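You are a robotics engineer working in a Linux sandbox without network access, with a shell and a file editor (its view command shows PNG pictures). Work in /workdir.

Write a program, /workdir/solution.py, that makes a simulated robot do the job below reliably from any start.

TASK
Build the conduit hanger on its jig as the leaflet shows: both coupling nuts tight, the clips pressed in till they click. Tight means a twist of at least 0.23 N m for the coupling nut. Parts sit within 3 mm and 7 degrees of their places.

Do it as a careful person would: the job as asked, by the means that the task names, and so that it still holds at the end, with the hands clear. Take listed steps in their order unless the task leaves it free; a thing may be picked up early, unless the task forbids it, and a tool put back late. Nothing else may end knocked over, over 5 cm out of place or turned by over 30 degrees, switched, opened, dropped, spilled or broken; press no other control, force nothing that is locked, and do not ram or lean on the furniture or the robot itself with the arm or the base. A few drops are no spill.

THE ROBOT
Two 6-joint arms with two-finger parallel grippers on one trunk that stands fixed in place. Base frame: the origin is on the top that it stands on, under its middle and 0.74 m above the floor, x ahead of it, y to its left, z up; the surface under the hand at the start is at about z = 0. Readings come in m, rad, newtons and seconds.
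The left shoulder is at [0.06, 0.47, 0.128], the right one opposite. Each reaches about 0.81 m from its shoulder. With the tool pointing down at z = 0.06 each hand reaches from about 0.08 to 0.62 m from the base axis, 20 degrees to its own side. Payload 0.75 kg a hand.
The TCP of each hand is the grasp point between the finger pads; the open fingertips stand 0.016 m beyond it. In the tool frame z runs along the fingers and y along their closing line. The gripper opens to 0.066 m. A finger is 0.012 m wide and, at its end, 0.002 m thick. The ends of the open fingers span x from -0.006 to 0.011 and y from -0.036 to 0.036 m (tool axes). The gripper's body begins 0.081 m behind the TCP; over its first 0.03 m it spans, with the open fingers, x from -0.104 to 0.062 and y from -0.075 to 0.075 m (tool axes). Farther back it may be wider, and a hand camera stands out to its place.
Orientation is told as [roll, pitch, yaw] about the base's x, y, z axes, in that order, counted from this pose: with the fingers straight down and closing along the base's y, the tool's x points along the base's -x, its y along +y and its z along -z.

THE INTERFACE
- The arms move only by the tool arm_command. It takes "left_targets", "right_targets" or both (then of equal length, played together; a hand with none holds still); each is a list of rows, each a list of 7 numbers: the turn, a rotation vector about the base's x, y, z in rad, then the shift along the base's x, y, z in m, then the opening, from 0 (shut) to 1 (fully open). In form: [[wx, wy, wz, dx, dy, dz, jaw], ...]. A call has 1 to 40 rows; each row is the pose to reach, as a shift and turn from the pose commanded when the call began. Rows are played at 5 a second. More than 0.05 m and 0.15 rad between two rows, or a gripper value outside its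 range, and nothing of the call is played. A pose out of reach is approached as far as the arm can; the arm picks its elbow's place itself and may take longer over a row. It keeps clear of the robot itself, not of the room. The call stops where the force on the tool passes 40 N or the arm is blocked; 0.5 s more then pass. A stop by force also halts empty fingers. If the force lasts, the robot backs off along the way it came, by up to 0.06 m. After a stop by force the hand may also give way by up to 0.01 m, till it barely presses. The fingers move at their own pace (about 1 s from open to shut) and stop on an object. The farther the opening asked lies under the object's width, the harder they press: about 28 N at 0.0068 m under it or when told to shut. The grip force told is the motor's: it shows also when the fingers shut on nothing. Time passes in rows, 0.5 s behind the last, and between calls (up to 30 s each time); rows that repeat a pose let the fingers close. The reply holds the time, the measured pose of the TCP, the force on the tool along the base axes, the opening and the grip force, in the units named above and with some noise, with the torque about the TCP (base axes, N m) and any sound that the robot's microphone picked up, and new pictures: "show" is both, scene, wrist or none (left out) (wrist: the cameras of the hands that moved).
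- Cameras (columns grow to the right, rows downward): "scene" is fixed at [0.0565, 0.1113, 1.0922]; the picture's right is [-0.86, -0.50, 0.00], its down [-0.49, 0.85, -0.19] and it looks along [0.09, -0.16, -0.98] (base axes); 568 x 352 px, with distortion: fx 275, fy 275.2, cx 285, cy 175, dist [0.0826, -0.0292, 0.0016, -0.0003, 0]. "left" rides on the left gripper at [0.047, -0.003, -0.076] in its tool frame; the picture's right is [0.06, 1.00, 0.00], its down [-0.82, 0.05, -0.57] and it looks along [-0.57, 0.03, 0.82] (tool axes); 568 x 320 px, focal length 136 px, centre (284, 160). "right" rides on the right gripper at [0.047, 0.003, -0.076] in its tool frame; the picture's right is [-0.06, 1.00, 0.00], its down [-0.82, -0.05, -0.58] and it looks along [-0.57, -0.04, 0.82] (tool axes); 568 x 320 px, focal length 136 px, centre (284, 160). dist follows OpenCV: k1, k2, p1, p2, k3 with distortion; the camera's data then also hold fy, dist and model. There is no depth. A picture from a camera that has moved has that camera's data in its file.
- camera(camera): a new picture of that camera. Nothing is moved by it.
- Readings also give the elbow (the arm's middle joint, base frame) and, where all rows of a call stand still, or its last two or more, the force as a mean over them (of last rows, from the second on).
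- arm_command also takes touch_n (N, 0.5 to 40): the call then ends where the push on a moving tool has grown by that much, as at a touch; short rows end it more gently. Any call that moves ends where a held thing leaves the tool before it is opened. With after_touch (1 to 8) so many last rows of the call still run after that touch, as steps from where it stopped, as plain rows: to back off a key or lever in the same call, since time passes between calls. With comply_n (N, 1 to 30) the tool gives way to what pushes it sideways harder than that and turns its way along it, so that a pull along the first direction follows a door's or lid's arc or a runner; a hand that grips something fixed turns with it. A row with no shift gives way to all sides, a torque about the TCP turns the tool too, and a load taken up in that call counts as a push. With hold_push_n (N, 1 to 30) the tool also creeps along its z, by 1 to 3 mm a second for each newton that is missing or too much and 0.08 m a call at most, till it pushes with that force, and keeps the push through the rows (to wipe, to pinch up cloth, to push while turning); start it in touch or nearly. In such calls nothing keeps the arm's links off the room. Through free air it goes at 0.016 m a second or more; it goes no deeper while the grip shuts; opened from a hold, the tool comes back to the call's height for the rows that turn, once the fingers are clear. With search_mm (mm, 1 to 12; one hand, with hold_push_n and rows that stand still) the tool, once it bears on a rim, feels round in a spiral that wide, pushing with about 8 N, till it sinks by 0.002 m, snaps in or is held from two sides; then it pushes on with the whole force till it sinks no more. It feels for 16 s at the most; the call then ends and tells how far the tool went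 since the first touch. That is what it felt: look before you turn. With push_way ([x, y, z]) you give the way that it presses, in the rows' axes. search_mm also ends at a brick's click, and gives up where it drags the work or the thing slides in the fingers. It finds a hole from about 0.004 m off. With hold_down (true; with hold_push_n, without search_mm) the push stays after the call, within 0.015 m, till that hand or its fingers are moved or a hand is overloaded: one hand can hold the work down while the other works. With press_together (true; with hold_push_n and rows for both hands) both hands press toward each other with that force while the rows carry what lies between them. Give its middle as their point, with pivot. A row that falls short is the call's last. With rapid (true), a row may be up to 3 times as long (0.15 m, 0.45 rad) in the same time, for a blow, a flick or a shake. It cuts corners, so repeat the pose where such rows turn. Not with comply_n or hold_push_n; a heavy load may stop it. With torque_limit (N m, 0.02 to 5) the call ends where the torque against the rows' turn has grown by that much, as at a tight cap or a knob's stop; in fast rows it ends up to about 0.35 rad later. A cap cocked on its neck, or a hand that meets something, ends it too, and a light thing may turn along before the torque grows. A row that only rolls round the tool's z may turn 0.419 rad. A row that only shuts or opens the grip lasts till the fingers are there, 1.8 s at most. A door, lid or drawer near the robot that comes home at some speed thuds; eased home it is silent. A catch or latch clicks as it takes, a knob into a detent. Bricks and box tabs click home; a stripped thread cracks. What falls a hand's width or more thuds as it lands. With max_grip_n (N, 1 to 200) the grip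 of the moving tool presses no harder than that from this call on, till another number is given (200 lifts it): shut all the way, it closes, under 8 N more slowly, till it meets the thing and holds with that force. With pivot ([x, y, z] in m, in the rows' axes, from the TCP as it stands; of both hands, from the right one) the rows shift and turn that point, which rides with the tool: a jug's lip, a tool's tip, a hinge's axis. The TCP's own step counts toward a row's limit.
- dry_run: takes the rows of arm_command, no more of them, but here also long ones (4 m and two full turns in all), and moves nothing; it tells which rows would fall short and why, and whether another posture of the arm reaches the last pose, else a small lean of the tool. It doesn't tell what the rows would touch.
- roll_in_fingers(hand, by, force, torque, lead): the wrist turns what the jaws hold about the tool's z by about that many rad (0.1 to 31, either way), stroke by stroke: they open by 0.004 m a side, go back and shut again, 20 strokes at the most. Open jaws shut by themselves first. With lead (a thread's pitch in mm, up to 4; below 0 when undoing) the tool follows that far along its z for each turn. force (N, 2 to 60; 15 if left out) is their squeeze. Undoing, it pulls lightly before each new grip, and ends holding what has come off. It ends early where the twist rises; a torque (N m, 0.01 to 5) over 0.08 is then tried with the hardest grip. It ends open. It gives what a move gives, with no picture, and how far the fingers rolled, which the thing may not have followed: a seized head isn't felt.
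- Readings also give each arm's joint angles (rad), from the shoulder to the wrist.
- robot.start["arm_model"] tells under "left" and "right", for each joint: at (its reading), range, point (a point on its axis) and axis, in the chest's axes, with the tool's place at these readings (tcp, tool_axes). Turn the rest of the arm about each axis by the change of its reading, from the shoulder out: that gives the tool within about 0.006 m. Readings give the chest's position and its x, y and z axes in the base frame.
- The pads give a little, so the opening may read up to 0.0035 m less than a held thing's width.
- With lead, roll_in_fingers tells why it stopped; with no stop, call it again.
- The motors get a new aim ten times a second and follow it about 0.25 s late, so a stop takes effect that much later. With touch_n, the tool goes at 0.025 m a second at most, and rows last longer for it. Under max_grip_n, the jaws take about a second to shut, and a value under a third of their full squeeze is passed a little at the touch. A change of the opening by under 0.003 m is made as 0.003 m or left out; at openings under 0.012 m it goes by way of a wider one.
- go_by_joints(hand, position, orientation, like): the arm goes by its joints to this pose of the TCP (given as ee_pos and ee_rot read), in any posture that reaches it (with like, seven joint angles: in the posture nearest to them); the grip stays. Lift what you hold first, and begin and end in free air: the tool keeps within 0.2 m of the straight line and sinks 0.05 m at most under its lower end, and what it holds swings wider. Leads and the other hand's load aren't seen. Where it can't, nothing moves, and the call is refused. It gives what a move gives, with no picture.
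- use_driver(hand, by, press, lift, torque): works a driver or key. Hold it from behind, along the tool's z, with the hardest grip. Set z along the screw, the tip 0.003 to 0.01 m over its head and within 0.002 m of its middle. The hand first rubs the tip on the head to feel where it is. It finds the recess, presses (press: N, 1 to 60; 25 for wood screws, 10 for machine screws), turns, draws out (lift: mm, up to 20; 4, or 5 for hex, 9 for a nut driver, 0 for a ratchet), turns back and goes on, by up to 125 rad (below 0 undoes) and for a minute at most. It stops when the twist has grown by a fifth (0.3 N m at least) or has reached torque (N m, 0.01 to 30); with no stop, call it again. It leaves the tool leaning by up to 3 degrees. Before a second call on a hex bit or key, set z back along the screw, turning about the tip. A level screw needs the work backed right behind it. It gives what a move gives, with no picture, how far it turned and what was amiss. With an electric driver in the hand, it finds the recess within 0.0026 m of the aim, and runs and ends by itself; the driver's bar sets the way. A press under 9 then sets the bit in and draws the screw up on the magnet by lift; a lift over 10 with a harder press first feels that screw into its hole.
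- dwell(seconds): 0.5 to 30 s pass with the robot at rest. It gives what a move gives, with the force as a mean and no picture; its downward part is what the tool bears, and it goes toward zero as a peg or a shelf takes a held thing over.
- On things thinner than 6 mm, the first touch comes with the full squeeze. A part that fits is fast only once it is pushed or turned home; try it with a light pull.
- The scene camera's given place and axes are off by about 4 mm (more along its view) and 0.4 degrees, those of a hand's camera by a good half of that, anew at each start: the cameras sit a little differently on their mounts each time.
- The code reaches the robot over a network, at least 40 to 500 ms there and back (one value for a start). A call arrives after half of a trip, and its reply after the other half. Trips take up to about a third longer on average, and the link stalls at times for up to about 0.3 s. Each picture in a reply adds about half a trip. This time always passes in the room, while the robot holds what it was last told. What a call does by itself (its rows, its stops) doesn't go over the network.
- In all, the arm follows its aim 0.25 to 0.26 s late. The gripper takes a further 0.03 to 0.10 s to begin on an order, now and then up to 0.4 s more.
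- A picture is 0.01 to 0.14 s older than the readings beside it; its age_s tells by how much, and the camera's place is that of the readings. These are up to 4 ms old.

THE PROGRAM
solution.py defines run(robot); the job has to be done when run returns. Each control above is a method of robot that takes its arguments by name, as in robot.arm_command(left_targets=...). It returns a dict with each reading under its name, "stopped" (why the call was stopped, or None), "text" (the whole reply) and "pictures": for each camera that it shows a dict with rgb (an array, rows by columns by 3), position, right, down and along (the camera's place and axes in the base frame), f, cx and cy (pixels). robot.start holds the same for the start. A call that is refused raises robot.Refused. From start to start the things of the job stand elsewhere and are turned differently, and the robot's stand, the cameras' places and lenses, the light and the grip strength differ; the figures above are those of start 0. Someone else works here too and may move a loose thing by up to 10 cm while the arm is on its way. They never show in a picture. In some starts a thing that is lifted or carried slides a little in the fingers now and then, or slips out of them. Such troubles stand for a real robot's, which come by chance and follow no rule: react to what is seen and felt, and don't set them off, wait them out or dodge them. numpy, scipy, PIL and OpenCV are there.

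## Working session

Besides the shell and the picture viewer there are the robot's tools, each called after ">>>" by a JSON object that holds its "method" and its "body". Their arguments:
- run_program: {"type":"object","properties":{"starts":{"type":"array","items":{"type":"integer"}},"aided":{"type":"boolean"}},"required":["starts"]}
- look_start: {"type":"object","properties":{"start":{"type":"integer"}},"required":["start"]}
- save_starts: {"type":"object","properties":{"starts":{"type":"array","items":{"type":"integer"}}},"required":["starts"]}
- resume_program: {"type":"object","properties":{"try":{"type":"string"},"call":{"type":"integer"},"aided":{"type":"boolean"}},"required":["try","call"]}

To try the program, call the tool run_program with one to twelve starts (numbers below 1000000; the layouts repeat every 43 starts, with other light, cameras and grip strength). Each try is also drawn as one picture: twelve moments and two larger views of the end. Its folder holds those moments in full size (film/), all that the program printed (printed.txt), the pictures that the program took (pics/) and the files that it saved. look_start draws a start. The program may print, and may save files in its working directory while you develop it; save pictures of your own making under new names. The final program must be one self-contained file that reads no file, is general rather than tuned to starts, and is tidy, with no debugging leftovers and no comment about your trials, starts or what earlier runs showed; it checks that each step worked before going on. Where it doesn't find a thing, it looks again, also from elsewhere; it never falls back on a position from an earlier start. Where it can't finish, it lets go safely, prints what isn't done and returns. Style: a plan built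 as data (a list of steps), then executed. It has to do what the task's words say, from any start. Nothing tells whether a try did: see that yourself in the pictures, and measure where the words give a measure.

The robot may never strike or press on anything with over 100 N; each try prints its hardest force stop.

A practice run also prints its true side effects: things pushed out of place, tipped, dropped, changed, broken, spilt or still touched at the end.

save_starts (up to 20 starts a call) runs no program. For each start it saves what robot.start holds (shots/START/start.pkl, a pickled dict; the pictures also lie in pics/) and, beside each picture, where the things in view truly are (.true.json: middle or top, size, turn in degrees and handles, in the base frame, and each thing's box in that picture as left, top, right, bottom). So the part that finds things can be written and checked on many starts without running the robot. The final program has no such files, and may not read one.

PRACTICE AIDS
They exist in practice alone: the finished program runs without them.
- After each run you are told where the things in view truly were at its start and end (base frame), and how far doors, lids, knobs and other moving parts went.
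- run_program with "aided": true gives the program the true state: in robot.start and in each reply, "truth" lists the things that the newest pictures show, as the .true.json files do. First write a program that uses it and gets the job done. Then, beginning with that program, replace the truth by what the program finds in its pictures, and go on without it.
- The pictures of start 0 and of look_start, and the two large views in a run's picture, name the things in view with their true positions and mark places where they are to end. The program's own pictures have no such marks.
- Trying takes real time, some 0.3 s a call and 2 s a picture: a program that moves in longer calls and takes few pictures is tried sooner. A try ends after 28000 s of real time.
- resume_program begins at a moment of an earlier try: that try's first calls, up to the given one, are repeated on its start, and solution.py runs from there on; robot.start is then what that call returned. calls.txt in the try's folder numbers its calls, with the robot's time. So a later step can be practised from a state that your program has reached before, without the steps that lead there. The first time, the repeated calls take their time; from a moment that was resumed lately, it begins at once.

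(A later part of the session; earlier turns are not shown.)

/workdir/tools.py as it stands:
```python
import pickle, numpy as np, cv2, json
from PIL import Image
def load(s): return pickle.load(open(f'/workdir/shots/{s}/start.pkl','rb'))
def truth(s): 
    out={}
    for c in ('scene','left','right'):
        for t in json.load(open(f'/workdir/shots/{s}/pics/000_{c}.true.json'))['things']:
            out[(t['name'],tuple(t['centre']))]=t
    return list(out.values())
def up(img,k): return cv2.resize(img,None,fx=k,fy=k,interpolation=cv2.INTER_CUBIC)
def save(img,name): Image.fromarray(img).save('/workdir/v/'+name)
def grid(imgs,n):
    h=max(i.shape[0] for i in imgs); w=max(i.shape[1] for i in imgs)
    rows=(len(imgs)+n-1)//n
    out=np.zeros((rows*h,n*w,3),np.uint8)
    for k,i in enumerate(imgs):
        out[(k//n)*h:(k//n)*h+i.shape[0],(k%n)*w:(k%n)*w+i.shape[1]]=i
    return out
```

```bash
cd /workdir; cat src/c_vision*; cat mk.py summ.py t52.py ed.py
```

```text
# ---------------------------------------------------------------- pictures

FINGER_OUTLINE = np.array([[0, -1, 18], [10, -1, 16], [10, -3, 16], [20, -28, -37], [27, -8, -45], [27, -60, -45],
                           [29, -200, -52], [0, -200, -70], [-13, -5, -71], [-22, -6, -57]]) * MM


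def soft(x):
    return 1 / (1 + np.exp(-np.clip(x, -20, 20)))


INKS = {
    'green': lambda red, blue, light: soft((-red - 0.33) / 0.06) * soft((0.4 - blue) / 0.08),
    'blue': lambda red, blue, light: soft((blue - 0.55) / 0.08) * soft((-red - 0.2) / 0.08),
    'orange': lambda red, blue, light: soft((red - 0.32 + 0.05 * np.minimum(light, 0)) / 0.05),
    'yellow': lambda red, blue, light: (soft((-blue - 0.42 + 0.55 * np.minimum(light, 0.3)) / 0.07)
                                        * soft((0.24 - red) / 0.04)),
    'dark': lambda red, blue, light: (np.maximum(soft((-light - 0.4) / 0.08) * soft((blue - red - 0.1) / 0.05),
                                                 soft((-light - 1.4) / 0.15))
                                      * soft((red + 0.38) / 0.05) * soft((0.4 - red) / 0.05)),
    'metal': lambda red, blue, light: (soft((blue - red - 0.17) / 0.04) * soft((red + 0.36) / 0.05)
                                       * soft((0.5 - blue) / 0.05) * soft((light + 1) / 0.15)),
}


class Picture:
    """A hand camera's picture, with the camera's pose and a mask of what the fingers leave in view.

    Colours are judged against the table's wood. How warm that looks to this camera is given, or else is taken from
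    the picture itself, which then has to show mostly wood.
    """

    def __init__(self, shot, q, tool, mount, gap, warmth=None):
        self.rgb, self.focal, self.middle = shot['rgb'], shot['f'], np.array([shot['cx'], shot['cy']]) - 0.5
        self.size = np.array(self.rgb.shape[1::-1])
        self.q, self.pose = q, tool @ mount
        fingers = np.zeros(self.rgb.shape[:2], np.uint8)
        for way in (1, -1):
            corners = self.pixels(carry(inverse(mount), (FINGER_OUTLINE - [0, gap / 2, 0]) * [1, way, 1]))
            for patch in ([0, 1, 2, 3, 4, 9], [4, 5, 6, 7, 8, 9]):
                cv2.fillConvexPoly(fingers, cv2.convexHull(corners[patch].round().astype(np.int32)), 1)
        self.free = cv2.dilate(fingers, cv2.getStructuringElement(cv2.MORPH_ELLIPSE, (7, 7))) == 0
        colours = self.rgb[:170:2, ::2][self.free[:170:2, ::2]] + 8.0
        colours = colours[colours[:, 1] >= 0.5 * np.percentile(colours[:, 1], 80)]
        warmths = np.log(colours[:, 0] / colours[:, 2])
        self.warmth = np.median(warmths) if warmth is None else warmth
        wooden = (warmths > self.warmth - 0.15) & (warmths < self.warmth + 0.28)
        self.wood = np.median(colours[wooden] if wooden.any() else colours, 0).astype(np.float32)
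        self.inks = {}

    def pixels(self, points):
        return points[..., :2] / np.maximum(points[..., 2:], 1e-3) * self.focal + self.middle

    def project(self, world_points):
        return self.pixels(carry(inverse(self.pose), world_points))

    def rays(self, pixels):
        return np.c_[(pixels - self.middle) / self.focal, np.ones(len(pixels))]

    def without(self, items):
        """This picture with the outlines of some posed solids masked out."""
        hidden = np.zeros(self.free.shape, np.uint8)
        for solid, pose in items:
            points = carry(inverse(self.pose) @ pose, solid.points[::3])
            pixels = self.pixels(points[points[:, 2] > 0.01])
            if len(pixels):
                cv2.fillConvexPoly(hidden, cv2.convexHull(pixels.round().astype(np.int32)), 1)
        rest = copy.copy(self)
        rest.free = self.free & (cv2.dilate(hidden, np.ones((5, 5), np.uint8)) == 0)
        return rest

    def shows(self, pixels, border=3):
        inside = ((pixels > border) & (pixels < self.size - 1 - border)).all(1)
        column, row = np.clip(pixels.round(), 0, self.size - 1).astype(int).T
        return inside & self.free[row, column]

    def tints(self):
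        """Redness, blueness and lightness as log ratios to the table's wood."""
        logs = np.log((cv2.GaussianBlur(self.rgb.astype(np.float32), (0, 0), 0.6) + 8) / self.wood)
        return logs[..., 0] - logs[..., 1], logs[..., 2] - logs[..., 1], logs[..., 1]

    def edges(self):
        logs = np.log(cv2.GaussianBlur(self.rgb.astype(np.float32), (0, 0), 1.0) + 20)
        slopes = np.sqrt(sum(cv2.Sobel(logs, -1, *way) ** 2 for way in ((1, 0), (0, 1))).mean(2)) / 8
        return slopes * ndimage.minimum_filter(self.free, 5)

    def ink(self, name):
        if name not in self.inks:
            self.inks[name] = (INKS[name](*self.tints()) * 255).astype(np.uint8)
        return self.inks[name]


def sampled(image, pixels):
    return cv2.remap(image, pixels.astype(np.float32), None, cv2.INTER_CUBIC,
                     borderMode=cv2.BORDER_REPLICATE).astype(np.float32)


def first_hits(items, rays):
    """Distances along camera rays to solids posed in the camera's axes."""
    first = np.full(len(rays), np.inf)
    for solid, pose in items:
        back = inverse(pose)
        first = np.minimum(first, solid.hit(back[:3, 3], rays @ back[:3, :3].T))
    return first


def gleaming(normals, to_eye, up):
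    """Whether shiny faces look grey: they do where they mirror what is above, else they take the table's colour."""
    facing = (normals * to_eye).sum(1, keepdims=True)
    return (facing[:, 0] > 0) & ((2 * facing * normals - to_eye) @ up > 0)


def visible_edges(picture, item, scene, spacing=2.0):
    """Edge points of one solid in the camera's axes, their normals in the picture, and the side that has its ink."""
    solid, pose = item
    to_eye, up = inverse(pose)[:3, 3] - solid.points, (picture.pose @ pose)[2, :3]
    faces1, faces2 = (to_eye * solid.n1).sum(1) > 0, (to_eye * solid.n2).sum(1) > 0
    points = carry(pose, solid.points)
    pixels = picture.pixels(points)
    runs = picture.pixels(points + solid.runs @ pose[:3, :3].T) - pixels
    span = np.linalg.norm(runs, axis=1)
    keep = np.nonzero(((faces1 != faces2) | (faces1 & solid.sharp)) & (points[:, 2] > 0.02)
                      & (solid.rank < span / spacing) & picture.shows(pixels))[0]
    keep = keep[first_hits(scene, points[keep]) > 1 - 0.5 * MM / np.linalg.norm(points[keep], axis=1)]
    normals = runs[keep, ::-1] * [1, -1] / span[keep, None]
    before, after = (np.isfinite(first_hits([item], picture.rays(pixels[keep] + way * normals))) for way in (-0.8, 0.8))
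    left, right = (gleaming(faces[keep], to_eye[keep], up) for faces in (solid.n1, solid.n2))
    return points[keep], normals, np.where(solid.shiny[keep], 1.0 * right - left, 1.0 * before - after)


class Evidence:
    """For each visible edge point of some solids: how it moves with their pose, and the picture across it."""

    STEP = 0.5

    def __init__(self, pictures, members, pose, others, spread):
        found = []
        for picture in pictures:
            back = inverse(picture.pose)
            items = [(solid, back @ pose @ offset) for solid, offset in members]
            scene = items + [(solid, back @ place) for solid, place in others]
            edges = [visible_edges(picture, item, scene) for item in items]
            points, normals, sides = (np.concatenate(column) for column in zip(*edges))
            if len(points) > 3:
                pull = np.c_[normals, -(normals * points[:, :2]).sum(1) / points[:, 2]] * picture.focal / points[:, 2:]
                pull = pull @ picture.pose[:3, :3].T
                slopes = np.c_[np.cross(carry(picture.pose, points) - pose[:3, 3], pull), pull]
                inks = np.concatenate([[solid.ink] * len(edge[0]) for (solid, _), edge in zip(members, edges)])
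                found.append((picture, picture.pixels(points), normals, sides, inks, slopes))
        self.count = sum(len(entry[1]) for entry in found)
        if self.count:
            self.slopes = np.vstack([entry[5] for entry in found])
            self.outer = np.concatenate([entry[3] for entry in found]) != 0
            self.doubt = np.sqrt(np.percentile(((self.slopes @ spread) * self.slopes).sum(1), 90))
            self.reach = np.clip(np.ceil(2.5 * self.doubt), 2, 14)
            self.offsets = np.arange(-self.reach, self.reach + 0.1, self.STEP)
            columns = zip(*(self.profiles(*entry[:5]) for entry in found))
            self.contrast, self.strength, self.weight = (np.concatenate(column) for column in columns)

    def profiles(self, picture, pixels, normals, sides, inks):
        offsets = np.arange(-self.reach - 1.5, self.reach + 1.6, self.STEP)
        lines = pixels[:, None] + normals[:, None] * offsets[:, None]
        along = (normals[:, ::-1] * [1, -1])[:, None]
        colours = sum(sampled(picture.rgb, lines + k * along) for k in (-1, 0, 1)) / 3
        contrast = np.linalg.norm(colours[:, 4:-2] - colours[:, 2:-4], axis=2)
        strength = contrast ** 2 / (contrast ** 2 + 18 ** 2)
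        for name in set(inks):
            rows = (inks == name) & (sides != 0)
            if rows.any():
                ink = sampled(picture.ink(name), lines[rows]) / 255
                fall = (ink[:, :-6] - ink[:, 6:]) * sides[rows, None]
                strength[rows] *= np.clip(0.6 + fall, 0.3, 1) if name == 'metal' else np.clip(0.15 + fall, 0.05, 1)
        strength *= picture.shows(lines[:, 3:-3].reshape(-1, 2), 0).reshape(strength.shape)
        distance, index = cKDTree(pixels).query(pixels, 8, distance_upper_bound=3.2)
        index = index.clip(0, len(pixels) - 1)
        apart = abs(((pixels[index] - pixels[:, None]) * normals[:, None]).sum(2))
        parallel = abs((normals[index] * normals[:, None]).sum(2)) > 0.9
        crowded = (np.isfinite(distance) & parallel & (apart > 0.5) & (apart < 2.2)).any(1)
        return contrast, strength, np.where(sides != 0, np.where(crowded, 0.5, 1.0), np.where(crowded, 0.05, 0.4))

    def search(self, home, spread, rng):
        """The step that lays most edge points on edges of the picture, by narrowing random trials."""
        stiffness, mean, cover = np.linalg.inv(spread), home, spread * 1.5
        rows = rng.permutation(self.count)[:300]
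        for blur in (self.doubt / 2.5, self.doubt / 4, self.doubt / 8, 0.3, 0.2):
            gain = ndimage.gaussian_filter1d(self.strength[rows], max(blur, 0.2) / self.STEP, axis=1, mode='constant')
            gain = np.pad(gain * (self.weight[rows, None] * (1 + blur) * self.count / len(rows)), ((0, 0), (1, 1)))
            steps = mean + rng.normal(size=(700, 6)) @ np.linalg.cholesky(cover).T
            cells = ((steps @ self.slopes[rows].T + self.reach) / self.STEP + 1.5).astype(int).clip(0, gain.shape[1] - 1)
            merit = gain[np.arange(len(rows)), cells].sum(1) - (((steps - home) @ stiffness) * (steps - home)).sum(1)
            best = steps[np.argsort(-merit)[:25]]
            mean, cover = best[:8].mean(0), np.cov(best.T) + 0.15 * cover
        return mean

    def settle(self, home, spread):
        """Least squares onto the nearest edges: the step, its information and the share of edges that agree."""
        c, rows = self.contrast, np.arange(self.count)
        peak = np.pad((c[:, 1:-1] >= c[:, :-2]) & (c[:, 1:-1] > c[:, 2:]), ((0, 0), (1, 1)))
        k = (self.strength * peak * np.exp(-0.5 * (self.offsets / 1.1) ** 2)).argmax(1).clip(1, c.shape[1] - 2)
        before, top, after = c[rows, k - 1], c[rows, k], c[rows, k + 1]
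        seen = self.offsets[k] + self.STEP * np.clip((before - after) / np.minimum(2 * (before - 2 * top + after), -1e-6),
                                                     -0.5, 0.5)
        trust, stiffness, step = self.strength[rows, k] * peak[rows, k], np.linalg.inv(spread), np.zeros(6)
        for width in (1.0, 0.6, 0.45, 0.45):
            agree = trust / (1 + ((seen - self.slopes @ step) / width) ** 2)
            weights = agree * self.weight / 0.7 ** 2
            information = self.slopes.T @ (self.slopes * weights[:, None])
            step = np.linalg.solve(information + stiffness, self.slopes.T @ (weights * seen) + stiffness @ home)
        return step, information, (agree * self.weight).sum() / self.weight.sum()


class Fit:
    """The pose of a rigid group of solids that best matches the pictures, near a guess with a given spread."""

    def __init__(self, pictures, members, guess, spread, others=()):
        self.pose, self.information, self.support, self.count = guess, np.zeros((6, 6)), 0.0, 0
        rng, window = np.random.default_rng(0), spread
        for stage in range(4):
            evidence = Evidence(pictures, members, self.pose, others, window)
            if evidence.count < 8:
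                self.support = 0.0
                break
            home = step_to(guess, self.pose)
            if stage < 2 and evidence.doubt > 0.7:
                step = evidence.search(home if stage == 0 else np.zeros(6), window, rng)
                window = window * min(0.5, max(0.25, 0.6 / evidence.doubt)) ** 2
            else:
                step, self.information, self.support = evidence.settle(home, spread)
                self.count, window = evidence.count, window * 1e-2
            self.pose = nudged(self.pose, step)
        self.spread = np.linalg.inv(self.information + np.linalg.inv(spread))


def spread_of(tilt, turn, slide, rise):
    """A covariance from doubts in degrees and millimetres."""
    return np.diag(np.r_[np.array([tilt, tilt, turn]) * DEG, np.array([slide, slide, rise]) * MM] ** 2)


def spread_about(spread, axes, pivot, point):
    """A covariance given in some axes and about a pivot, as one in the base's axes about another point."""
    lever = np.kron(np.eye(2), axes)
    lever[3:, :3] = np.cross(axes.T, point - pivot).T
    return lever @ spread @ lever.T


class Patch:
    """A square of a level plane as several pictures show it in one ink, to try silhouettes against."""

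    def __init__(self, pictures, ink, centre, half, cell=MM):
        self.centre, self.cell, self.half = np.asarray(centre), cell, round(half / cell)
        steps = np.arange(-self.half, self.half + 1) * cell
        places = (self.centre + np.dstack([*np.meshgrid(steps, steps), np.zeros((len(steps),) * 2)])).reshape(-1, 3)
        self.views, self.shape = [], (fft.next_fast_len(len(steps), True),) * 2
        for picture in pictures:
            pixels = picture.project(places)
            shown = picture.shows(pixels).reshape(len(steps), -1).astype(np.float32)
            if shown.mean() > 0.1:
                inked = sampled(picture.ink(ink), pixels.reshape(*shown.shape, 2)) / 255
                self.views.append((picture.pose[:3, 3], fft.rfft2(np.array([inked * shown, shown]), self.shape)))

    def silhouette(self, eye, items, half):
        mask = np.zeros((2 * half + 1,) * 2, np.uint8)
        for solid, pose in items:
            for prism in solid.prisms:
                rays = carry(pose, np.array(prism.rings)) - eye
                hits = eye + rays * (self.centre[2] - eye[2]) / np.minimum(rays[..., 2:], -1e-3)
                low, high = (((hits - self.centre)[..., :2] / self.cell + half) * 8).round().astype(np.int32)
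                faces = [low, high, *np.stack([low, high, np.roll(high, 1, 0), np.roll(low, 1, 0)], 1)]
                inked = gleaming(prism.normals @ pose[:3, :3].T, -rays.mean((0, 1)), UP) | (not prism.shiny)
                for face in itertools.compress(faces, inked):
                    cv2.fillPoly(mask, [face], 1, shift=3)
        return mask

    def match(self, members, pose, reach):
        """The level shift of solids that best covers the ink and leaves a band around them bare: (merit, pose)."""
        steps = round(reach / self.cell)
        spectra = np.zeros((2, 2, self.shape[0], self.shape[1] // 2 + 1), np.complex64)
        for eye, images in self.views:
            inside = self.silhouette(eye, [(solid, pose @ offset) for solid, offset in members], self.half - steps)
            band = cv2.dilate(inside, np.ones((2 * max(2, round(4 * MM / self.cell)) + 1,) * 2, np.uint8)) - inside
            spectra += fft.rfft2(np.float32([inside, band]), self.shape).conj()[:, None] * images
        (ink, area), (band_ink, band_area) = fft.irfft2(spectra, self.shape)[..., :2 * steps + 1, :2 * steps + 1]
        merit = 1.3 * ink / (area + 0.3 * area.max() + 1) - band_ink / (band_area + 1)
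        row, column = np.array(np.unravel_index(merit.argmax(), merit.shape)) - steps
        return merit.max(), shift(column * self.cell, row * self.cell) @ pose
"""mk.py [run call] [last=N]  builds the dev solution (optionally resuming from a saved state); mk.py final builds the clean one"""
import sys,glob,zlib,base64,re
a=[x for x in sys.argv[1:] if '=' not in x]; o=dict(x.split('=') for x in sys.argv[1:] if '=' in x)
s=''.join(open(f).read() for f in sorted(glob.glob('/workdir/src/*.py')))
if a==['final']:
    s=''.join(l for l in s.splitlines(True) if not l.strip().startswith('note('))
else:
    s+=open('/workdir/note.py').read()
    if a: s+="import zlib,base64; _G['call']=%d; _G['state']=zlib.decompress(base64.b64decode(%r))\n"%(int(a[1]),base64.b64encode(zlib.compress(open('/workdir/runs/%s/state%s.pkl'%tuple(a),'rb').read())))
    if 'last' in o: s+="_G['last']=%s\n"%o['last']
    if 'extra' in o: s+=open(o['extra']).read()
    s+=open('/workdir/rec.py').read()
open(o.get('out','/workdir/solution.py'),'w').write(s); compile(s,'solution.py','exec'); print(len(s.splitlines()),'lines')
"""summ.py RUN...: compact view of runs"""
import sys,re,glob,os
def text(d):
    f=d+'/notes.txt'; return open(f if os.path.exists(f) else d+'/printed.txt').read()
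for pat in sys.argv[1:]:
  for d in sorted(glob.glob('/workdir/runs/%s*'%pat),key=lambda d:int(d.split('start')[1])):
    t=text(d); parts=re.split(r'\n== step ',t); out=[]; extra=[]
    for p in parts[1:]:
        k,call=p.split()[0],re.search(r'call (\d+)',p).group(1)
        takes=''.join(m[0][0].upper() for m in re.findall(r' take (left|right)( )',p)); pecks=len(re.findall(r'seat \d',p))-1
        st=[float(x) for x in re.findall(r' study [a-z ]+ rest \d (-?[\d.]+)',p)]
        s='%s:%s'%(k,takes)+('x%d'%pecks if pecks>1 else '')+('(s%.2f)'%min(st) if st and min(st)<.8 else '')
        m=re.search(r'\[([\d.]+) -?0\.\d\d \S+\] *\n',p); tw=re.search(r'came to ([\d.]+)',p)
        if tw: s+='[%s %s]'%(m and m.group(1),tw.group(1))
        out.append(s)
        for l in p.split('\n'):
            for m in re.findall(r'\{#\d+ (?!heard: snap|stopped in row \d+ \(\w+ hand\): the torque)[^}]*\}',l): extra.append('   %s@%s %s'%(k,call,m[:130]))
            m=re.search(r'(Trouble with[^:]*:|Giving|Not done|Traceback|could not).*',l)
            if m: extra.append('   %s@%s %s'%(k,call,re.sub(r'Trouble with[^:]*: ','T ',m.group(0))[:130]))
    N=re.findall(r' N (\d+)',t); pre=[l[:150] for l in parts[0].split('\n') if re.search(r'left out|again|aside|Giving|Traceback|\{#',l)]
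    print(os.path.basename(d),'BUILT' if 'hanger is built' in t else 'FAILED','N',sorted(N)[len(N)//2] if N else '',re.findall(r'end call.*',t),'aside%d'%parts[0].count(' take ')); print('  ',' '.join(out)); 
    for l in pre+extra: print(l)
from dev import *
import glob,re
exec(open('note.py').read().split('def note(')[0].replace("def print(","def _p("))
class R: pass
def state_before(run,call):
    ks=sorted(int(re.search(r'state(\d+)',f).group(1)) for f in glob.glob(f'runs/{run}/state*.pkl'))
    return max(k for k in ks if k<call)
def restored(run,call,rec):
    r=R(); r.start=rec; return _restore(r,open(f'runs/{run}/state{state_before(run,call)}.pkl','rb').read())
if __name__=='__main__':
  ims=[]
  for run,cs in [('61',[474,513]),('62',[447]),('63',[561]),('64',[508]),('49',[332]),('66',[351])]:
    run='025_start'+run; T={}
    for i,(n,k,r) in enumerate(records(run)):
        for t in r.get('truth',[]): T[t.get('id',(t['name'],round(t['centre'][0],2),round(t['centre'][1],2)))]=(i,t)
        if i in cs:
            h=restored(run,i,r); a=h.arms[1]; tool=a.pose; S=2.4
            im=np.full((560,560,3),255,np.uint8); c=tool[:2,3]
            px=lambda p:tuple(np.int32([280-(p[1]-c[1])*1e3*S,280-(p[0]-c[0])*1e3*S]))
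            rel=Relief(h.bench)
            g=np.stack(np.meshgrid(np.arange(560),np.arange(560),indexing='ij'),-1); P=c+(280-g)/S/1e3
            im[h.bench.clutter[cells(P)]]=(235,235,200); im[rel.tight[cells(P)]>0]=(200,200,200)
            for j,t in T.values():
                if j>i-12 or 'holder' in t['name'] or 'spanner' in t['name']:
                    if j>i-100:
                        pts=np.array(t['centre'][:2])+rectangle(*t['size'][:2])@rot_z(t['yaw']*DEG)[:2,:2].T
                        cv2.polylines(im,[np.array([px(p) for p in pts])],True,(0,120,0),1); cv2.putText(im,t['name'][:12]+' %d'%(t['size'][2]*1e3),px(t['centre']),0,0.4,(0,90,0),1)
            for s,Tt in h.bench.known_things():
                if s is TAB: cv2.polylines(im,[np.array([px(p) for p in carry(Tt,s.prisms[0].rings[0])])],True,(0,0,255),1)
            for p in np.vstack([carry(tool,opened(FINGERS,a.gap)[0]),carry(tool,PALM)]):
                if p[2]<0.05: cv2.circle(im,px(p),2,(255,0,0) if p[2]<0.02 else (255,150,0),-1)
            print(run,i,'tip z %.1f palm z %.1f'%(carry(tool,opened(FINGERS,a.gap)[0])[:,2].min()*1e3,carry(tool,PALM)[:,2].min()*1e3))
            cv2.putText(im,run+' '+str(i),(5,20),0,0.6,(0,0,0),1); ims.append(im)
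        if i>max(cs): break
  save(grid(ims,4),'a.png'); print([t for j,t in T.values() if 'holder' in t['name'] or 'spanner' in t['name']][-3:])
def sub(f,a,b,n=1):
    f='/workdir/'+f; s=open(f).read(); assert s.count(a)>=1,(f,a); open(f,'w').write(s.replace(a,b) if n==0 else s.replace(a,b,n))
def between(f,a,b,new):
    f='/workdir/'+f; s=open(f).read(); i=s.index(a); j=s.index(b,i) if b else len(s); open(f,'w').write(s[:i]+new+s[j:])
```

```bash
cd /workdir; cat t81.py; cat t80.py; cat dev.py | head -80; cat note.py | head -70
```

```text
from t52 import *
import builtins
out=[]
for d in sorted(glob.glob('runs/02[89]_start*')):
    L=[]
    f=open(d+'/log.pkl','rb')
    while True:
        try: L.append(pickle.load(f))
        except EOFError: break
    txt=open(d+'/notes.txt').read(); ms=list(re.finditer(r'short \[([^\]]*)\][^\n]*\n(?:(?! take)[^\n]*\n)*?  held [^\n]*?\[([^\]]*)\] seat [^\n]*\[([^\]]*)\]\n[^\n]*lower (\S+) aimed \S+ push \S+ \[([^\]]*)\]\n\[',txt)); m=0
    last=-99; V=lambda s:np.array(s.split(),float)
    for i,(n,k,r) in enumerate(L):
        if k.get('torque_limit')==0.15:
            if i-last>45 or any(L[j][2]['pictures'] for j in range(last,i)):
                s='left' if 'left_targets' in k else 'right'
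                j=max(j for j in range(i) if L[j][2]['pictures']); pic=L[j][2]
                for p in pic['pictures'].values(): p['rgb']=cv2.imdecode(p['rgb'],1)
                h=restored(d[5:],j,pic); a=[x for x in h.arms if x.side==s][0]
                short,held,seat=(V(ms[m].group(x)) for x in (1,2,3)); m+=1
                t=min([t for t in pic['truth'] if t['name']=='coupling nut'],key=lambda t:length(np.array(t['centre'])-a.pose[:3,3]))
                tgt=min([h.bench.jig@shift(x,0,.065) for x in (-.125,.125)],key=lambda T:length(T[:3,3]-a.pose[:3,3]))
                c=np.array(t['centre'])*1e3; nominal=np.array([round((c[0]-30)/50)*50+30,round(c[1]/25)*25,65])
                seen=tgt[:3,3]*1e3+seat[1:]
                true_in_tool=carry(inverse(a.pose),(c-nominal+seen)/1e3)*1e3
                first=np.array([short[0],0,18.7+short[2]])
                fit=held[3:]+np.cross(held[:3]/1e3,[0,0,-15.])
                print(d[5:],s[0],'true-first',true_in_tool-first,'fit-first',held[3:],'rot',held[:3],'short',short,'seat',seat[1:]); out.append(np.r_[true_in_tool-first,held[3:]])
                pickle.dump((a.picture(),a.pose,first,true_in_tool,h.bench.items()),open('/tmp/nut_%s_%d.pkl'%(d[5:],j),'wb')) if False else None
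            last=i
out=np.array(out); print(out.mean(0),out.std(0),(out[:,:3]-out[:,3:]).std(0)); print(np.corrcoef(out.T).round(2))
import pickle,glob,sys,numpy as np,re
def recs(path):
    f=open(path,'rb')
    while True:
        try: yield pickle.load(f)
        except EOFError: return
for d in sorted(glob.glob('runs/02[89]_start*'))+['runs/027_start72']:
    L=[]
    for i,(n,k,r) in enumerate(recs(d+'/log.pkl')):
        r['pictures']=list(r['pictures']); L.append((n,k,r))
    txt=open(d+'/notes.txt').read(); ms=list(re.finditer(r'held ([^\n]*?)\[([^\]]*)\] seat [^\n]*\n[^\n]*lower (\S+) aimed \S+ push \S+ \[([^\]]*)\]\n\[',txt)); m=0
    last=-99
    for i,(n,k,r) in enumerate(L):
        if k.get('torque_limit')==0.15:
            if i-last>45 or any(L[j][2]['pictures'] for j in range(last,i)):
                s='left' if 'left_targets' in k else 'right'; b=L[i-1][2]
                j=max(j for j in range(i) if L[j][2]['pictures']); pic=L[j][2]
                P=lambda r:np.array(r[s+'_ee_pos'])*1e3
                t=min([t for t in pic['truth'] if t['name']=='coupling nut'],key=lambda t:np.linalg.norm(np.array(t['centre'])*1e3-P(pic)))
                c=np.array(t['centre'])*1e3+P(b)-P(pic); off=np.array([(c[0]-30+25)%50-25,(c[1]+12.5)%25-12.5])
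                print(d[5:],s[0],'true off',off.round(1),'bottom %.1f'%(c[2]-15),'tilt',t['tilt'],'dz %.1f'%(P(r)-P(b))[2],'| held',ms[m].group(2),'| lower',ms[m].group(3),ms[m].group(4)); m+=1
            last=i
import sys,glob,pickle,os
os.environ.setdefault('OMP_NUM_THREADS','1'); os.environ.setdefault('OPENBLAS_NUM_THREADS','1')
for f in sorted(glob.glob('/workdir/src/*.py')): exec(compile(open(f).read(),f,'exec'))
from tools import save,grid,up,truth,load
np.set_printoptions(linewidth=200,suppress=True,precision=2)
def overlay(p,items,k=3,roi=None,gamma=1,others=()):
    im=cv2.resize((255*(p.rgb/255.)**gamma).astype(np.uint8),None,fx=k,fy=k,interpolation=cv2.INTER_CUBIC); b=inverse(p.pose); sc=[(s,b@T) for s,T in items]; al=[]
    for it in sc:
        pts,n,sd=visible_edges(p,it,sc+[(s,b@T) for s,T in others],1.5); al.append(p.pixels(pts))
        for u,s in zip(al[-1],sd): cv2.circle(im,tuple(np.round(((u+.5)*k-.5)*16).astype(int)),12,(255,0,0) if s else (255,0,255),-1,cv2.LINE_AA,4)
    if roi is not None and np.isscalar(roi):
        c=p.project(carry(items[0][1],items[0][0].centre)); x=int(np.clip(c[0]-roi/2,0,568-roi)); y=int(np.clip(c[1]-roi/2,0,320-roi)); roi=(x,y,x+roi,y+roi)
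    if roi is not None: im=im[roi[1]*k:roi[3]*k,roi[0]*k:roi[2]*k]
    return im
def at(x,y,z,yaw): return frame(rot_z(yaw*DEG),[x,y,z])
def records(path):
    f=open(path if path.endswith('.pkl') else f'/workdir/runs/{path}/log.pkl','rb')
    while True:
        try: n,k,r=pickle.load(f)
        except EOFError: return
        for p in r['pictures'].values(): p['rgb']=cv2.imdecode(p['rgb'],1)
        yield n,k,r
class Replay:
    class Refused(Exception): pass
    def __init__(s,path): s.it=records(path); s.start=next(s.it)[2]; s.n=0
    def __getattr__(s,name):
        def call(**k):
            try: n,k0,r=next(s.it)
            except StopIteration: raise SystemExit('log ends')
            s.n+=1; s.last=r
            if n!=name: raise SystemExit(f'replay differs at {s.n}: {n} {name}')
            if 'refused' in r: raise s.Refused(r['refused'])
            return r
        return call
def note(*a,pictures=None,looker=None,**k):
    if pictures is None and VERBOSE: print(*a,**k)
VERBOSE=True
def survey_of(run):
    L,jig,leaf=pickle.load(open(f'/workdir/runs/{run}/survey.pkl','rb')); out=[]
    for d in L:
        p=Picture.__new__(Picture); p.__dict__=dict(d,rgb=cv2.imdecode(d['rgb'],1),free=np.unpackbits(d['free']).reshape(320,568)>0,inks={}); out.append(p)
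    for half in (out[:10],out[10:]):
        W=None
        for p in [half[1]]+half:
            c=p.rgb[:170:2,::2][p.free[:170:2,::2]]+8.; c=c[c[:,1]>=.5*np.percentile(c[:,1],80)]; w=np.log(c[:,0]/c[:,2]); W=np.median(w) if W is None else W
            p.wood=np.median(c[(w>W-.15)&(w<W+.28)],0).astype(np.float32)
    return out,jig,leaf
def solid_named(n): return POCKET if n=='pocket' else SOLIDS[n]
class Fits:
    def __init__(s,run): s.f,s.p=pickle.load(open(f'/workdir/runs/{run}/fits.pkl','rb')); s.c={}
    def pic(s,i,pose=None):
        if i not in s.c:
            d=s.p[i]; s.c[i]=Picture({**d['shot'],'rgb':cv2.imdecode(d['shot']['rgb'],1)},d['q'],d['tool'],d['mount'],d['gap'],d.get('warmth'))
        p=copy.copy(s.c[i])
        if pose is not None: p.pose=pose
        return p
    def sel(s,caller,name=None,lo=0,hi=1e9): return [f for f in s.f if caller in f['stack'] and (name is None or f['members'][0][0]==name) and lo<=f['call']<=hi]
    def args(s,f): return [s.pic(*x) for x in f['pics']],[(solid_named(n),T) for n,T in f['members']],f['guess'],f['spread'],[(solid_named(n),T) for n,T in f['others']]
    def show(s,f,k=4,roi=110,pose=None,which=0,plain=False):
        ps,m,g,sp,o=s.args(f); pose=f['pose'] if pose is None else pose
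        if plain: 
            p=ps[which]; c=p.project(carry(pose@m[0][1],m[0][0].centre)); x=int(np.clip(c[0]-roi/2,0,568-roi)); y=int(np.clip(c[1]-roi/2,0,320-roi))
            return cv2.resize(p.rgb[y:y+roi,x:x+roi],None,fx=k,fy=k,interpolation=cv2.INTER_CUBIC)
        im=np.ascontiguousarray(overlay(ps[which],[(a,pose@b) for a,b in m],k,roi,others=o)); cv2.putText(im,'%d %.2f'%(f['call'],f['support']),(3,14),0,0.5,(255,255,0),1); return im


import builtins as _bi, traceback as _tb, pickle as _pk, time as _tm, os as _os
np.set_printoptions(linewidth=250, formatter={'float': lambda x: '%.1f' % x if abs(x) < 10 else '%.0f' % x})
_NAMES = {'hex bolt': 'bolt', 'slotted strut': 'strut', 'small conduit clip': 'small clip', 'large conduit clip': 'large clip'}
_G = {}
def print(*a, flush=None, **k):
    with open('notes.txt', 'a') as f: _bi.print(*a, file=f, **k)
    if a and str(a[0]).startswith(('The hanger', 'Not done', 'Giving', 'end call')): _bi.print(str(a[0])[:100])
def _state(b):
    return _pk.dumps(([{k: v for k, v in a.__dict__.items() if k not in ('robot', 'reply', 'held')} | {'held': b.bench.parts.index(a.held) if a.held else None} for a in b.arms], b.bench.jig, b.bench.leaflet, np.packbits([b.bench.clutter, b.bench.holder]), [{**p.__dict__, 'kind': p.kind.name} for p in b.bench.parts], {PLAN.index(s): b.bench.parts.index(p) for s, p in b.done.items()}))
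def _restore(robot, data):
    arms, jig, leaflet, clutter, parts, done = _pk.loads(data); h = Builder.__new__(Builder); h.robot = robot; h.bench = b = Bench(); h.arms = []; h.doubts = []
    b.jig = jig; b.stand_leaflet(leaflet); cl = np.unpackbits(clutter).reshape(-1, *MAP_SHAPE) > 0; b.clutter = cl[0]; b.holder = cl[1] if len(cl) > 1 else b.holder
    for d in parts: p = Part(KINDS[d['kind']], d['pose']); p.__dict__.update({**d, 'kind': p.kind}); b.parts.append(p)
    for d in arms: a = Arm.__new__(Arm); a.__dict__ = d; a.robot = robot; a.held = None if d['held'] is None else b.parts[d['held']]; a.take(robot.start); h.arms.append(a)
    h.done = {PLAN[k]: b.parts[i] for k, i in done.items()}
    return h
def note(*a, pictures=None, looker=None, tell=None, step=None, builder=None, trace=None, **k):
    r = _G['robot']
    if trace is not None:
        if not isinstance(trace, Trouble): print(_tb.format_exc())
    elif pictures is not None:
        _pk.dump(([{k: (cv2.imencode('.png', v)[1] if k == 'rgb' else np.packbits(v) if k == 'free' else v) for k, v in p.__dict__.items() if k != 'inks'} for p in pictures], looker.bench.jig, looker.bench.leaflet), open('survey.pkl', 'wb'))
    elif tell is not None:
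        ts = [t for t in r.truth if _NAMES.get(t['name'], t['name']) == tell.kind.name]
        if ts: t = min(ts, key=lambda t: length(np.array(t['centre']) - tell.middle)); print('   truth', (np.array(t['centre']) * 1e3).round().astype(int), t['yaw'], t['tilt'], 'mine', tell.middle * 1e3)
    elif step is not None:
        open('state%d.pkl' % r.n, 'wb').write(_state(builder)); print('\n== step', PLAN.index(step), step.part, 'call', r.n, 't %.0f' % r.time, 'cpu %.0f' % _tm.process_time(), flush=True)
        if PLAN.index(step) >= _G.get('last', 99): raise SystemExit
    else: print(*a, **k)
```

```bash
cd /workdir; cat src/b_shapes*; python summ.py 029 | cut -c1-200 | uniq -f1
```

```text
# ---------------------------------------------------------------- shapes (outlines in mm)

def rectangle(width, depth, x=0.0, y=0.0):
    return np.array([[-width, -depth], [width, -depth], [width, depth], [-width, depth]]) / 2 + [x, y]


def arc(radius, angles, x=0.0, y=0.0):
    return np.c_[radius * np.cos(angles) + x, radius * np.sin(angles) + y]


def circle(diameter, x=0.0):
    return arc(diameter / 2, np.arange(16) * np.pi / 8, x)


def hexagon(across_flats):
    return arc(across_flats / np.sqrt(3), (np.arange(6) + 0.5) * np.pi / 3)


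def outward(side):
    return np.r_[side[1], -side[0], 0] / length(side)


SIDEWAYS = frame(rot_x(np.pi / 2))


class Prism:
    """An outline with holes, drawn out along the z of its own axes."""

    def __init__(self, outline, low, high, holes=(), axes=np.eye(4), shiny=False):
        loops = [np.asarray(outline) * MM] + [np.asarray(hole)[::-1] * MM for hole in holes]
        self.corners = np.vstack(loops)
        self.sides = np.vstack([np.roll(loop, -1, 0) - loop for loop in loops])
        self.sides_before = np.vstack([loop - np.roll(loop, 1, 0) for loop in loops])
        self.low, self.high, self.axes, self.back = low * MM, high * MM, axes, inverse(axes)
        self.rings = [carry(axes, np.c_[loops[0], np.full(len(loops[0]), z)]) for z in (self.low, self.high)]
        self.normals = np.array([-UP, UP, *map(outward, self.sides_before[:len(outline)])]) @ axes[:3, :3].T
        self.shiny = shiny

    def edges(self):
        """Each edge as its start, its run and the normals of the faces on its left and on its right."""
        for corner, side, before in zip(self.corners, self.sides, self.sides_before):
            for start, *ways in ((np.r_[corner, self.high], np.r_[side, 0], UP, outward(side)),
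                                 (np.r_[corner, self.low], np.r_[side, 0], outward(side), -UP),
                                 (np.r_[corner, self.low], UP * (self.high - self.low), outward(before), outward(side))):
                yield carry(self.axes, start), *(self.axes[:3, :3] @ way for way in ways)

    def contains(self, points):
        p = carry(self.back, points)
        with np.errstate(all='ignore'):
            share = (p[:, 1:2] - self.corners[:, 1]) / self.sides[:, 1]
            crossed = (share >= 0) & (share < 1) & (self.corners[:, 0] + share * self.sides[:, 0] > p[:, :1])
        return (crossed.sum(1) % 2 == 1) & (p[:, 2] > self.low) & (p[:, 2] < self.high)

    def hit(self, origin, rays):
        """How many ray lengths lie between the origin and the prism; infinite for a miss."""
        o, d = carry(self.back, origin), rays @ self.back[:3, :3].T
        e, w = self.sides, self.corners - o[:2]
        with np.errstate(all='ignore'):
            det = d[:, :1] * e[:, 1] - d[:, 1:2] * e[:, 0]
            t = (w[:, 0] * e[:, 1] - w[:, 1] * e[:, 0]) / det
            share = (w[:, 0] * d[:, 1:2] - w[:, 1] * d[:, :1]) / det
            crossed, z = (share >= 0) & (share < 1), o[2] + t * d[:, 2:]
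            first = np.where(crossed & (t > 0) & (z >= self.low) & (z <= self.high), t, np.inf).min(1)
            for level in (self.low, self.high):
                cap = (level - o[2]) / d[:, 2]
                inside = (crossed & (t > cap[:, None])).sum(1) % 2 == 1
                first = np.where(inside & (cap > 0) & (cap < first), cap, first)
        return first


class Solid:
    """A union of prisms in one colour class, with points about 1 mm apart along its true edges."""

    def __init__(self, ink, *prisms):
        self.ink, self.prisms = ink, prisms
        rows, shiny = [], []
        for prism in prisms:
            for start, run, n1, n2 in prism.edges():
                count = max(1, round(length(run) / MM))
                rows += [(start + run * (k + 0.5) / count, run / count, n1, n2) for k in range(count)]
                shiny += [prism.shiny] * count
        points, runs, n1, n2 = np.array(rows).transpose(1, 0, 2)
        across = np.cross(runs, n1) / np.linalg.norm(runs, axis=1, keepdims=True)
        filled = sum(self.contains(points + 0.1 * MM * (np.cos(a) * n1 + np.sin(a) * across)) * 1
                     for a in (np.arange(8) + 0.5) * np.pi / 4)
        blunt = (n1 * n2).sum(1) > 0.8
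        real = np.where(blunt, filled < 6, (filled != 4) & (filled != 8))
        self.points, self.runs, self.n1, self.n2 = points[real], runs[real], n1[real], n2[real]
        self.sharp, self.shiny, self.rank = ~blunt[real], np.array(shiny)[real], np.arange(real.sum()) * 0.6180340 % 1
        self.corners = np.vstack([ring for prism in prisms for ring in prism.rings])
        self.centre = (self.corners.min(0) + self.corners.max(0)) / 2
        self.radius = np.linalg.norm(self.corners - self.centre, axis=1).max()

    def contains(self, points):
        return np.any([prism.contains(points) for prism in self.prisms], 0)

    def hit(self, origin, rays):
        to_centre = self.centre - origin
        along = rays @ to_centre / np.linalg.norm(rays, axis=1)
        near = np.nonzero(to_centre @ to_centre - along ** 2 < self.radius ** 2)[0]
        first = np.full(len(rays), np.inf)
        if len(near):
            first[near] = np.min([prism.hit(origin, rays[near]) for prism in self.prisms], 0)
        return first


def clip_solid(ink, radius):
    angles, middle = np.radians(np.linspace(-214.2, 34.2, 11)), radius + 10.7
    ring = np.vstack([arc(radius + 0.1, angles, 0, middle), arc(radius - 3.9, angles[::-1], 0, middle)])
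    return Solid(ink, Prism(ring, -11, 11, axes=SIDEWAYS), Prism(rectangle(2 * radius - 0.5, 22), 8, 13.4),
                 Prism(rectangle(25.8, 11.5), 0, 8))


BOARD_TOP, TRAY_FLOOR, TRAY_RIM, HALF_SPAN = 18 * MM, 24.4 * MM, 27.9 * MM, 125 * MM
POCKET = Solid('dark', Prism(rectangle(51, 51), 18, 27.9, [rectangle(45, 45)]),
               Prism(rectangle(45, 45), 18, 24.4, [hexagon(18)]))
BOARD = Solid(None, Prism(rectangle(340, 83), 0, 18))
TAB, LABEL = Solid(None, Prism(rectangle(26, 26), 0, 6)), Solid(None, Prism(rectangle(136, 17), 17, 18))
LEAFLET_WIDTH, LEAFLET_DEPTH, LEAFLET_HEIGHT = 420, 193, 265
LEAFLET = Solid(None, Prism([[-LEAFLET_DEPTH / 2, 0], [LEAFLET_DEPTH / 2, 0], [0, LEAFLET_HEIGHT]],
                            -LEAFLET_WIDTH / 2, LEAFLET_WIDTH / 2, axes=SIDEWAYS))
OWN_BODY = [(Solid(None, Prism(circle(96), 0, 60)), np.eye(4)),
            *[(Solid(None, Prism(circle(206), 0, 20)), shift(*shoulder(side)[:2])) for side in SIDE]]
SOLIDS = {
    'bolt': Solid('metal', Prism(hexagon(17), 0, 6.4, shiny=True), Prism(circle(10), 6.4, 48)),
    'square washer': Solid('yellow', Prism(rectangle(41, 41), 0, 6, [circle(11.4)])),
    'strut': Solid('metal', Prism(rectangle(300, 41), 19, 21, [circle(11.5, x) for x in (-125, 125)]
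                                  + [rectangle(26.9, 13.7, x) for x in (-75, -25, 25, 75)]),
                   *[Prism(rectangle(300, 2, 0, y), 0, 19) for y in (-19.5, 19.5)]),
    'saddle washer': Solid('green', Prism(rectangle(40, 52), 10.6, 16, [circle(11.4)]),
                           *[Prism(rectangle(40, 4.5, 0, y), 0, 10.6) for y in (-23.75, 23.75)]),
    'coupling nut': Solid('metal', Prism(hexagon(17), 0, 30, [circle(10)], shiny=True)),
    'small clip': clip_solid('blue', 15.5),
    'large clip': clip_solid('orange', 19),
}
029_start87 BUILT N 33 ['end call 630 t 1605 cpu 138 MB 191'] aside0
   0:L 1:L 2:L 3:L 4:L 5:L 6:L 7:LL[35.1 0.41] 8:RR 8:R 8: 8:R[35.1 0.43] 9:LL 10:RL 11:RR 12:RL 12:L
   8@319 T the fingers did not close well on the coupling nut.
   12@571 {#595 stopped in row 8 (left hand): the held thing left the tool; the commanded pose is now the measured one}
   12@571 T stopped in row 8 (left hand): the held thing left the tool; the commanded pose is now the measured one.
029_start88 BUILT N 32 ['end call 610 t 1429 cpu 154 MB 190'] aside0
   0:L 1:Lx2 2:L 3:L 4:L 4:(s0.12) 4: 4:L 5:L 6:L 7:LLL[35.0 0.49] 8:RR[35.0 0.41] 9:RL 10:RRx2 11:RR 12:RRR
   4@155 T the strut has moved.
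   4@158 T no strut lies where one was seen.
029_start89 BUILT N 33 ['end call 596 t 1474 cpu 142 MB 189'] aside0
   0:L 1:L 2:L 3:L 4:L 5:L 6:L 7:RLL[35.0 0.40] 8:RRx2[35.1 0.37] 9:RLR 10:RRR 11:RLR 12:RR
029_start90 BUILT N 33 ['end call 560 t 1458 cpu 143 MB 192'] aside0
   0:L 1:L 2:L 3:L 4:L 5:L 6:L 7:RL 7:(s0.06) 7: 7:LL[34.9 0.38] 8:RR[35.0 0.40] 9:L 10:RL 11:RR 12:RR
   7@215 T the coupling nut has moved.
   7@233 T no coupling nut lies where one was seen.
029_start91 FAILED N 32 ['end call 1176 t 3153 cpu 378 MB 195'] aside0
   0:L 1:R 2:L 3:LR 4:R 5:L 6:R 7: 7:R 7: 7: 7:(s0.03) 7: 7:RLL[35.1 0.42] 8:RLRR 8: 8: 8: 8: 8: 8: 8: 8: 8: 8: 8: 8: 8: 8: 8: 8: 8:
   7@226 T no hand gets to the coupling nut.
   7@240 T the coupling nut has moved.
   7@249 T no hand gets to the coupling nut.
   7@261 T no coupling nut lies where one was seen.
   8@373 T the nut came off the bolt.
   8@434 T no coupling nut can be found.
   8@1173 Giving up: the coupling nut at +125 mm did not work out.
   8@1173 Not done: the coupling nut at +125 mm; the small clip at -75 mm; the large clip at -25 mm; the large clip at +25 mm; the small cli
029_start92 BUILT N 33 ['end call 626 t 1530 cpu 147 MB 194'] aside0
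   0:R 1:R 2:L 3:L 4:R 5:L 6:L 7:RRR[35.0 0.42] 8:RRR[35.0 0.40] 9:RRR 10:R 10:RRR 11:RRR 12:RRRx3
   10@447 {#454 stopped in row 1 (right hand): the held thing left the tool; the commanded pose is now the measured one}
   10@447 T stopped in row 1 (right hand): the held thing left the tool; the commanded pose is now the measured one.
029_start93 BUILT N 27 ['end call 568 t 1582 cpu 138 MB 194'] aside0
   0:L 1:L 2:L 3:L 4:L 5:L 6:L 7:LLL[35.0 0.38] 8:(s-0.10) 8:RLR[35.0 0.38] 9:RL 10:LR 11:RR 12:RR
   8@303 T no coupling nut lies where one was seen.
029_start94 BUILT N 23 ['end call 633 t 1474 cpu 139 MB 190'] aside0
   0:Lx3 1:Lx2 2:L 3:L 4:L 5:L 6:L 7:LLLx2[35.1 0.33] 8:RR[35.0 0.32] 9:RL 10:RL 11:RLR 12:RL
029_start95 BUILT N 27 ['end call 629 t 1505 cpu 136 MB 190'] aside0
   0:L 1:Lx4 2:L 3:L 4:L 5:L 6:L 7:LL[34.9 0.43] 8:RR[34.9 0.41] 9:RR 10:LL 11:RRx2 12:RR
029_start96 BUILT N 33 ['end call 664 t 1562 cpu 154 MB 192'] aside0
   0:L 1:LR 2:L 3:R 4:R 5:L 6:LR 7:R 7:R 7: 7:RL[35.1 0.40] 8:RR[35.0 0.43] 9:RR 10:RR 10:R 11:RRRx2 12:RRR
   7@246 {#251 stopped in row 5 (right hand): the force on the tool changed by as much as was asked; the commanded pose now lies on the row
   7@246 T stopped in row 5 (right hand): the force on the tool changed by as much as was asked; the commanded pose now lies on the row's l
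   7@253 {#261 stopped in row 20 (right hand): the held thing left the tool; the commanded pose is now the measured one}
   7@253 T stopped in row 20 (right hand): the held thing left the tool; the commanded pose is now the measured one.
   10@491 T the large clip sits oddly in the fingers.
029_start97 BUILT N 28 ['end call 767 t 1848 cpu 152 MB 221'] aside0
   0:Rx5 1:L 2:L 3:L 4:L 5:L 6:L 7:RLL[35.0 0.41] 8:RRRx2[35.0 0.39] 9:RL 9:(s0.01) 9: 9:L 10:RL 11:RL 11:RRx3 11: 11:R 11:RRL 12:RR
   9@481 T the small clip has moved.
   9@497 T no small clip lies where one was seen.
   11@563 {#593 stopped in row 15 (left hand): the held thing left the tool; the commanded pose is now the measured one}
   11@563 T stopped in row 15 (left hand): the held thing left the tool; the commanded pose is now the measured one.
   11@595 T it did not click.
   11@670 {#675 stopped in row 12 (right hand): the held thing left the tool; the commanded pose is now the measured one}
   11@670 T stopped in row 12 (right hand): the held thing left the tool; the commanded pose is now the measured one.
029_start98 BUILT N 33 ['end call 544 t 1283 cpu 134 MB 194'] aside0
   0:R 1:R 2:L 3:L 4:R 5:L 6:L 7:RL[35.1 0.38] 8:RR[35.1 0.42] 9:RL 10:RR 11:RLR 12:RR
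```

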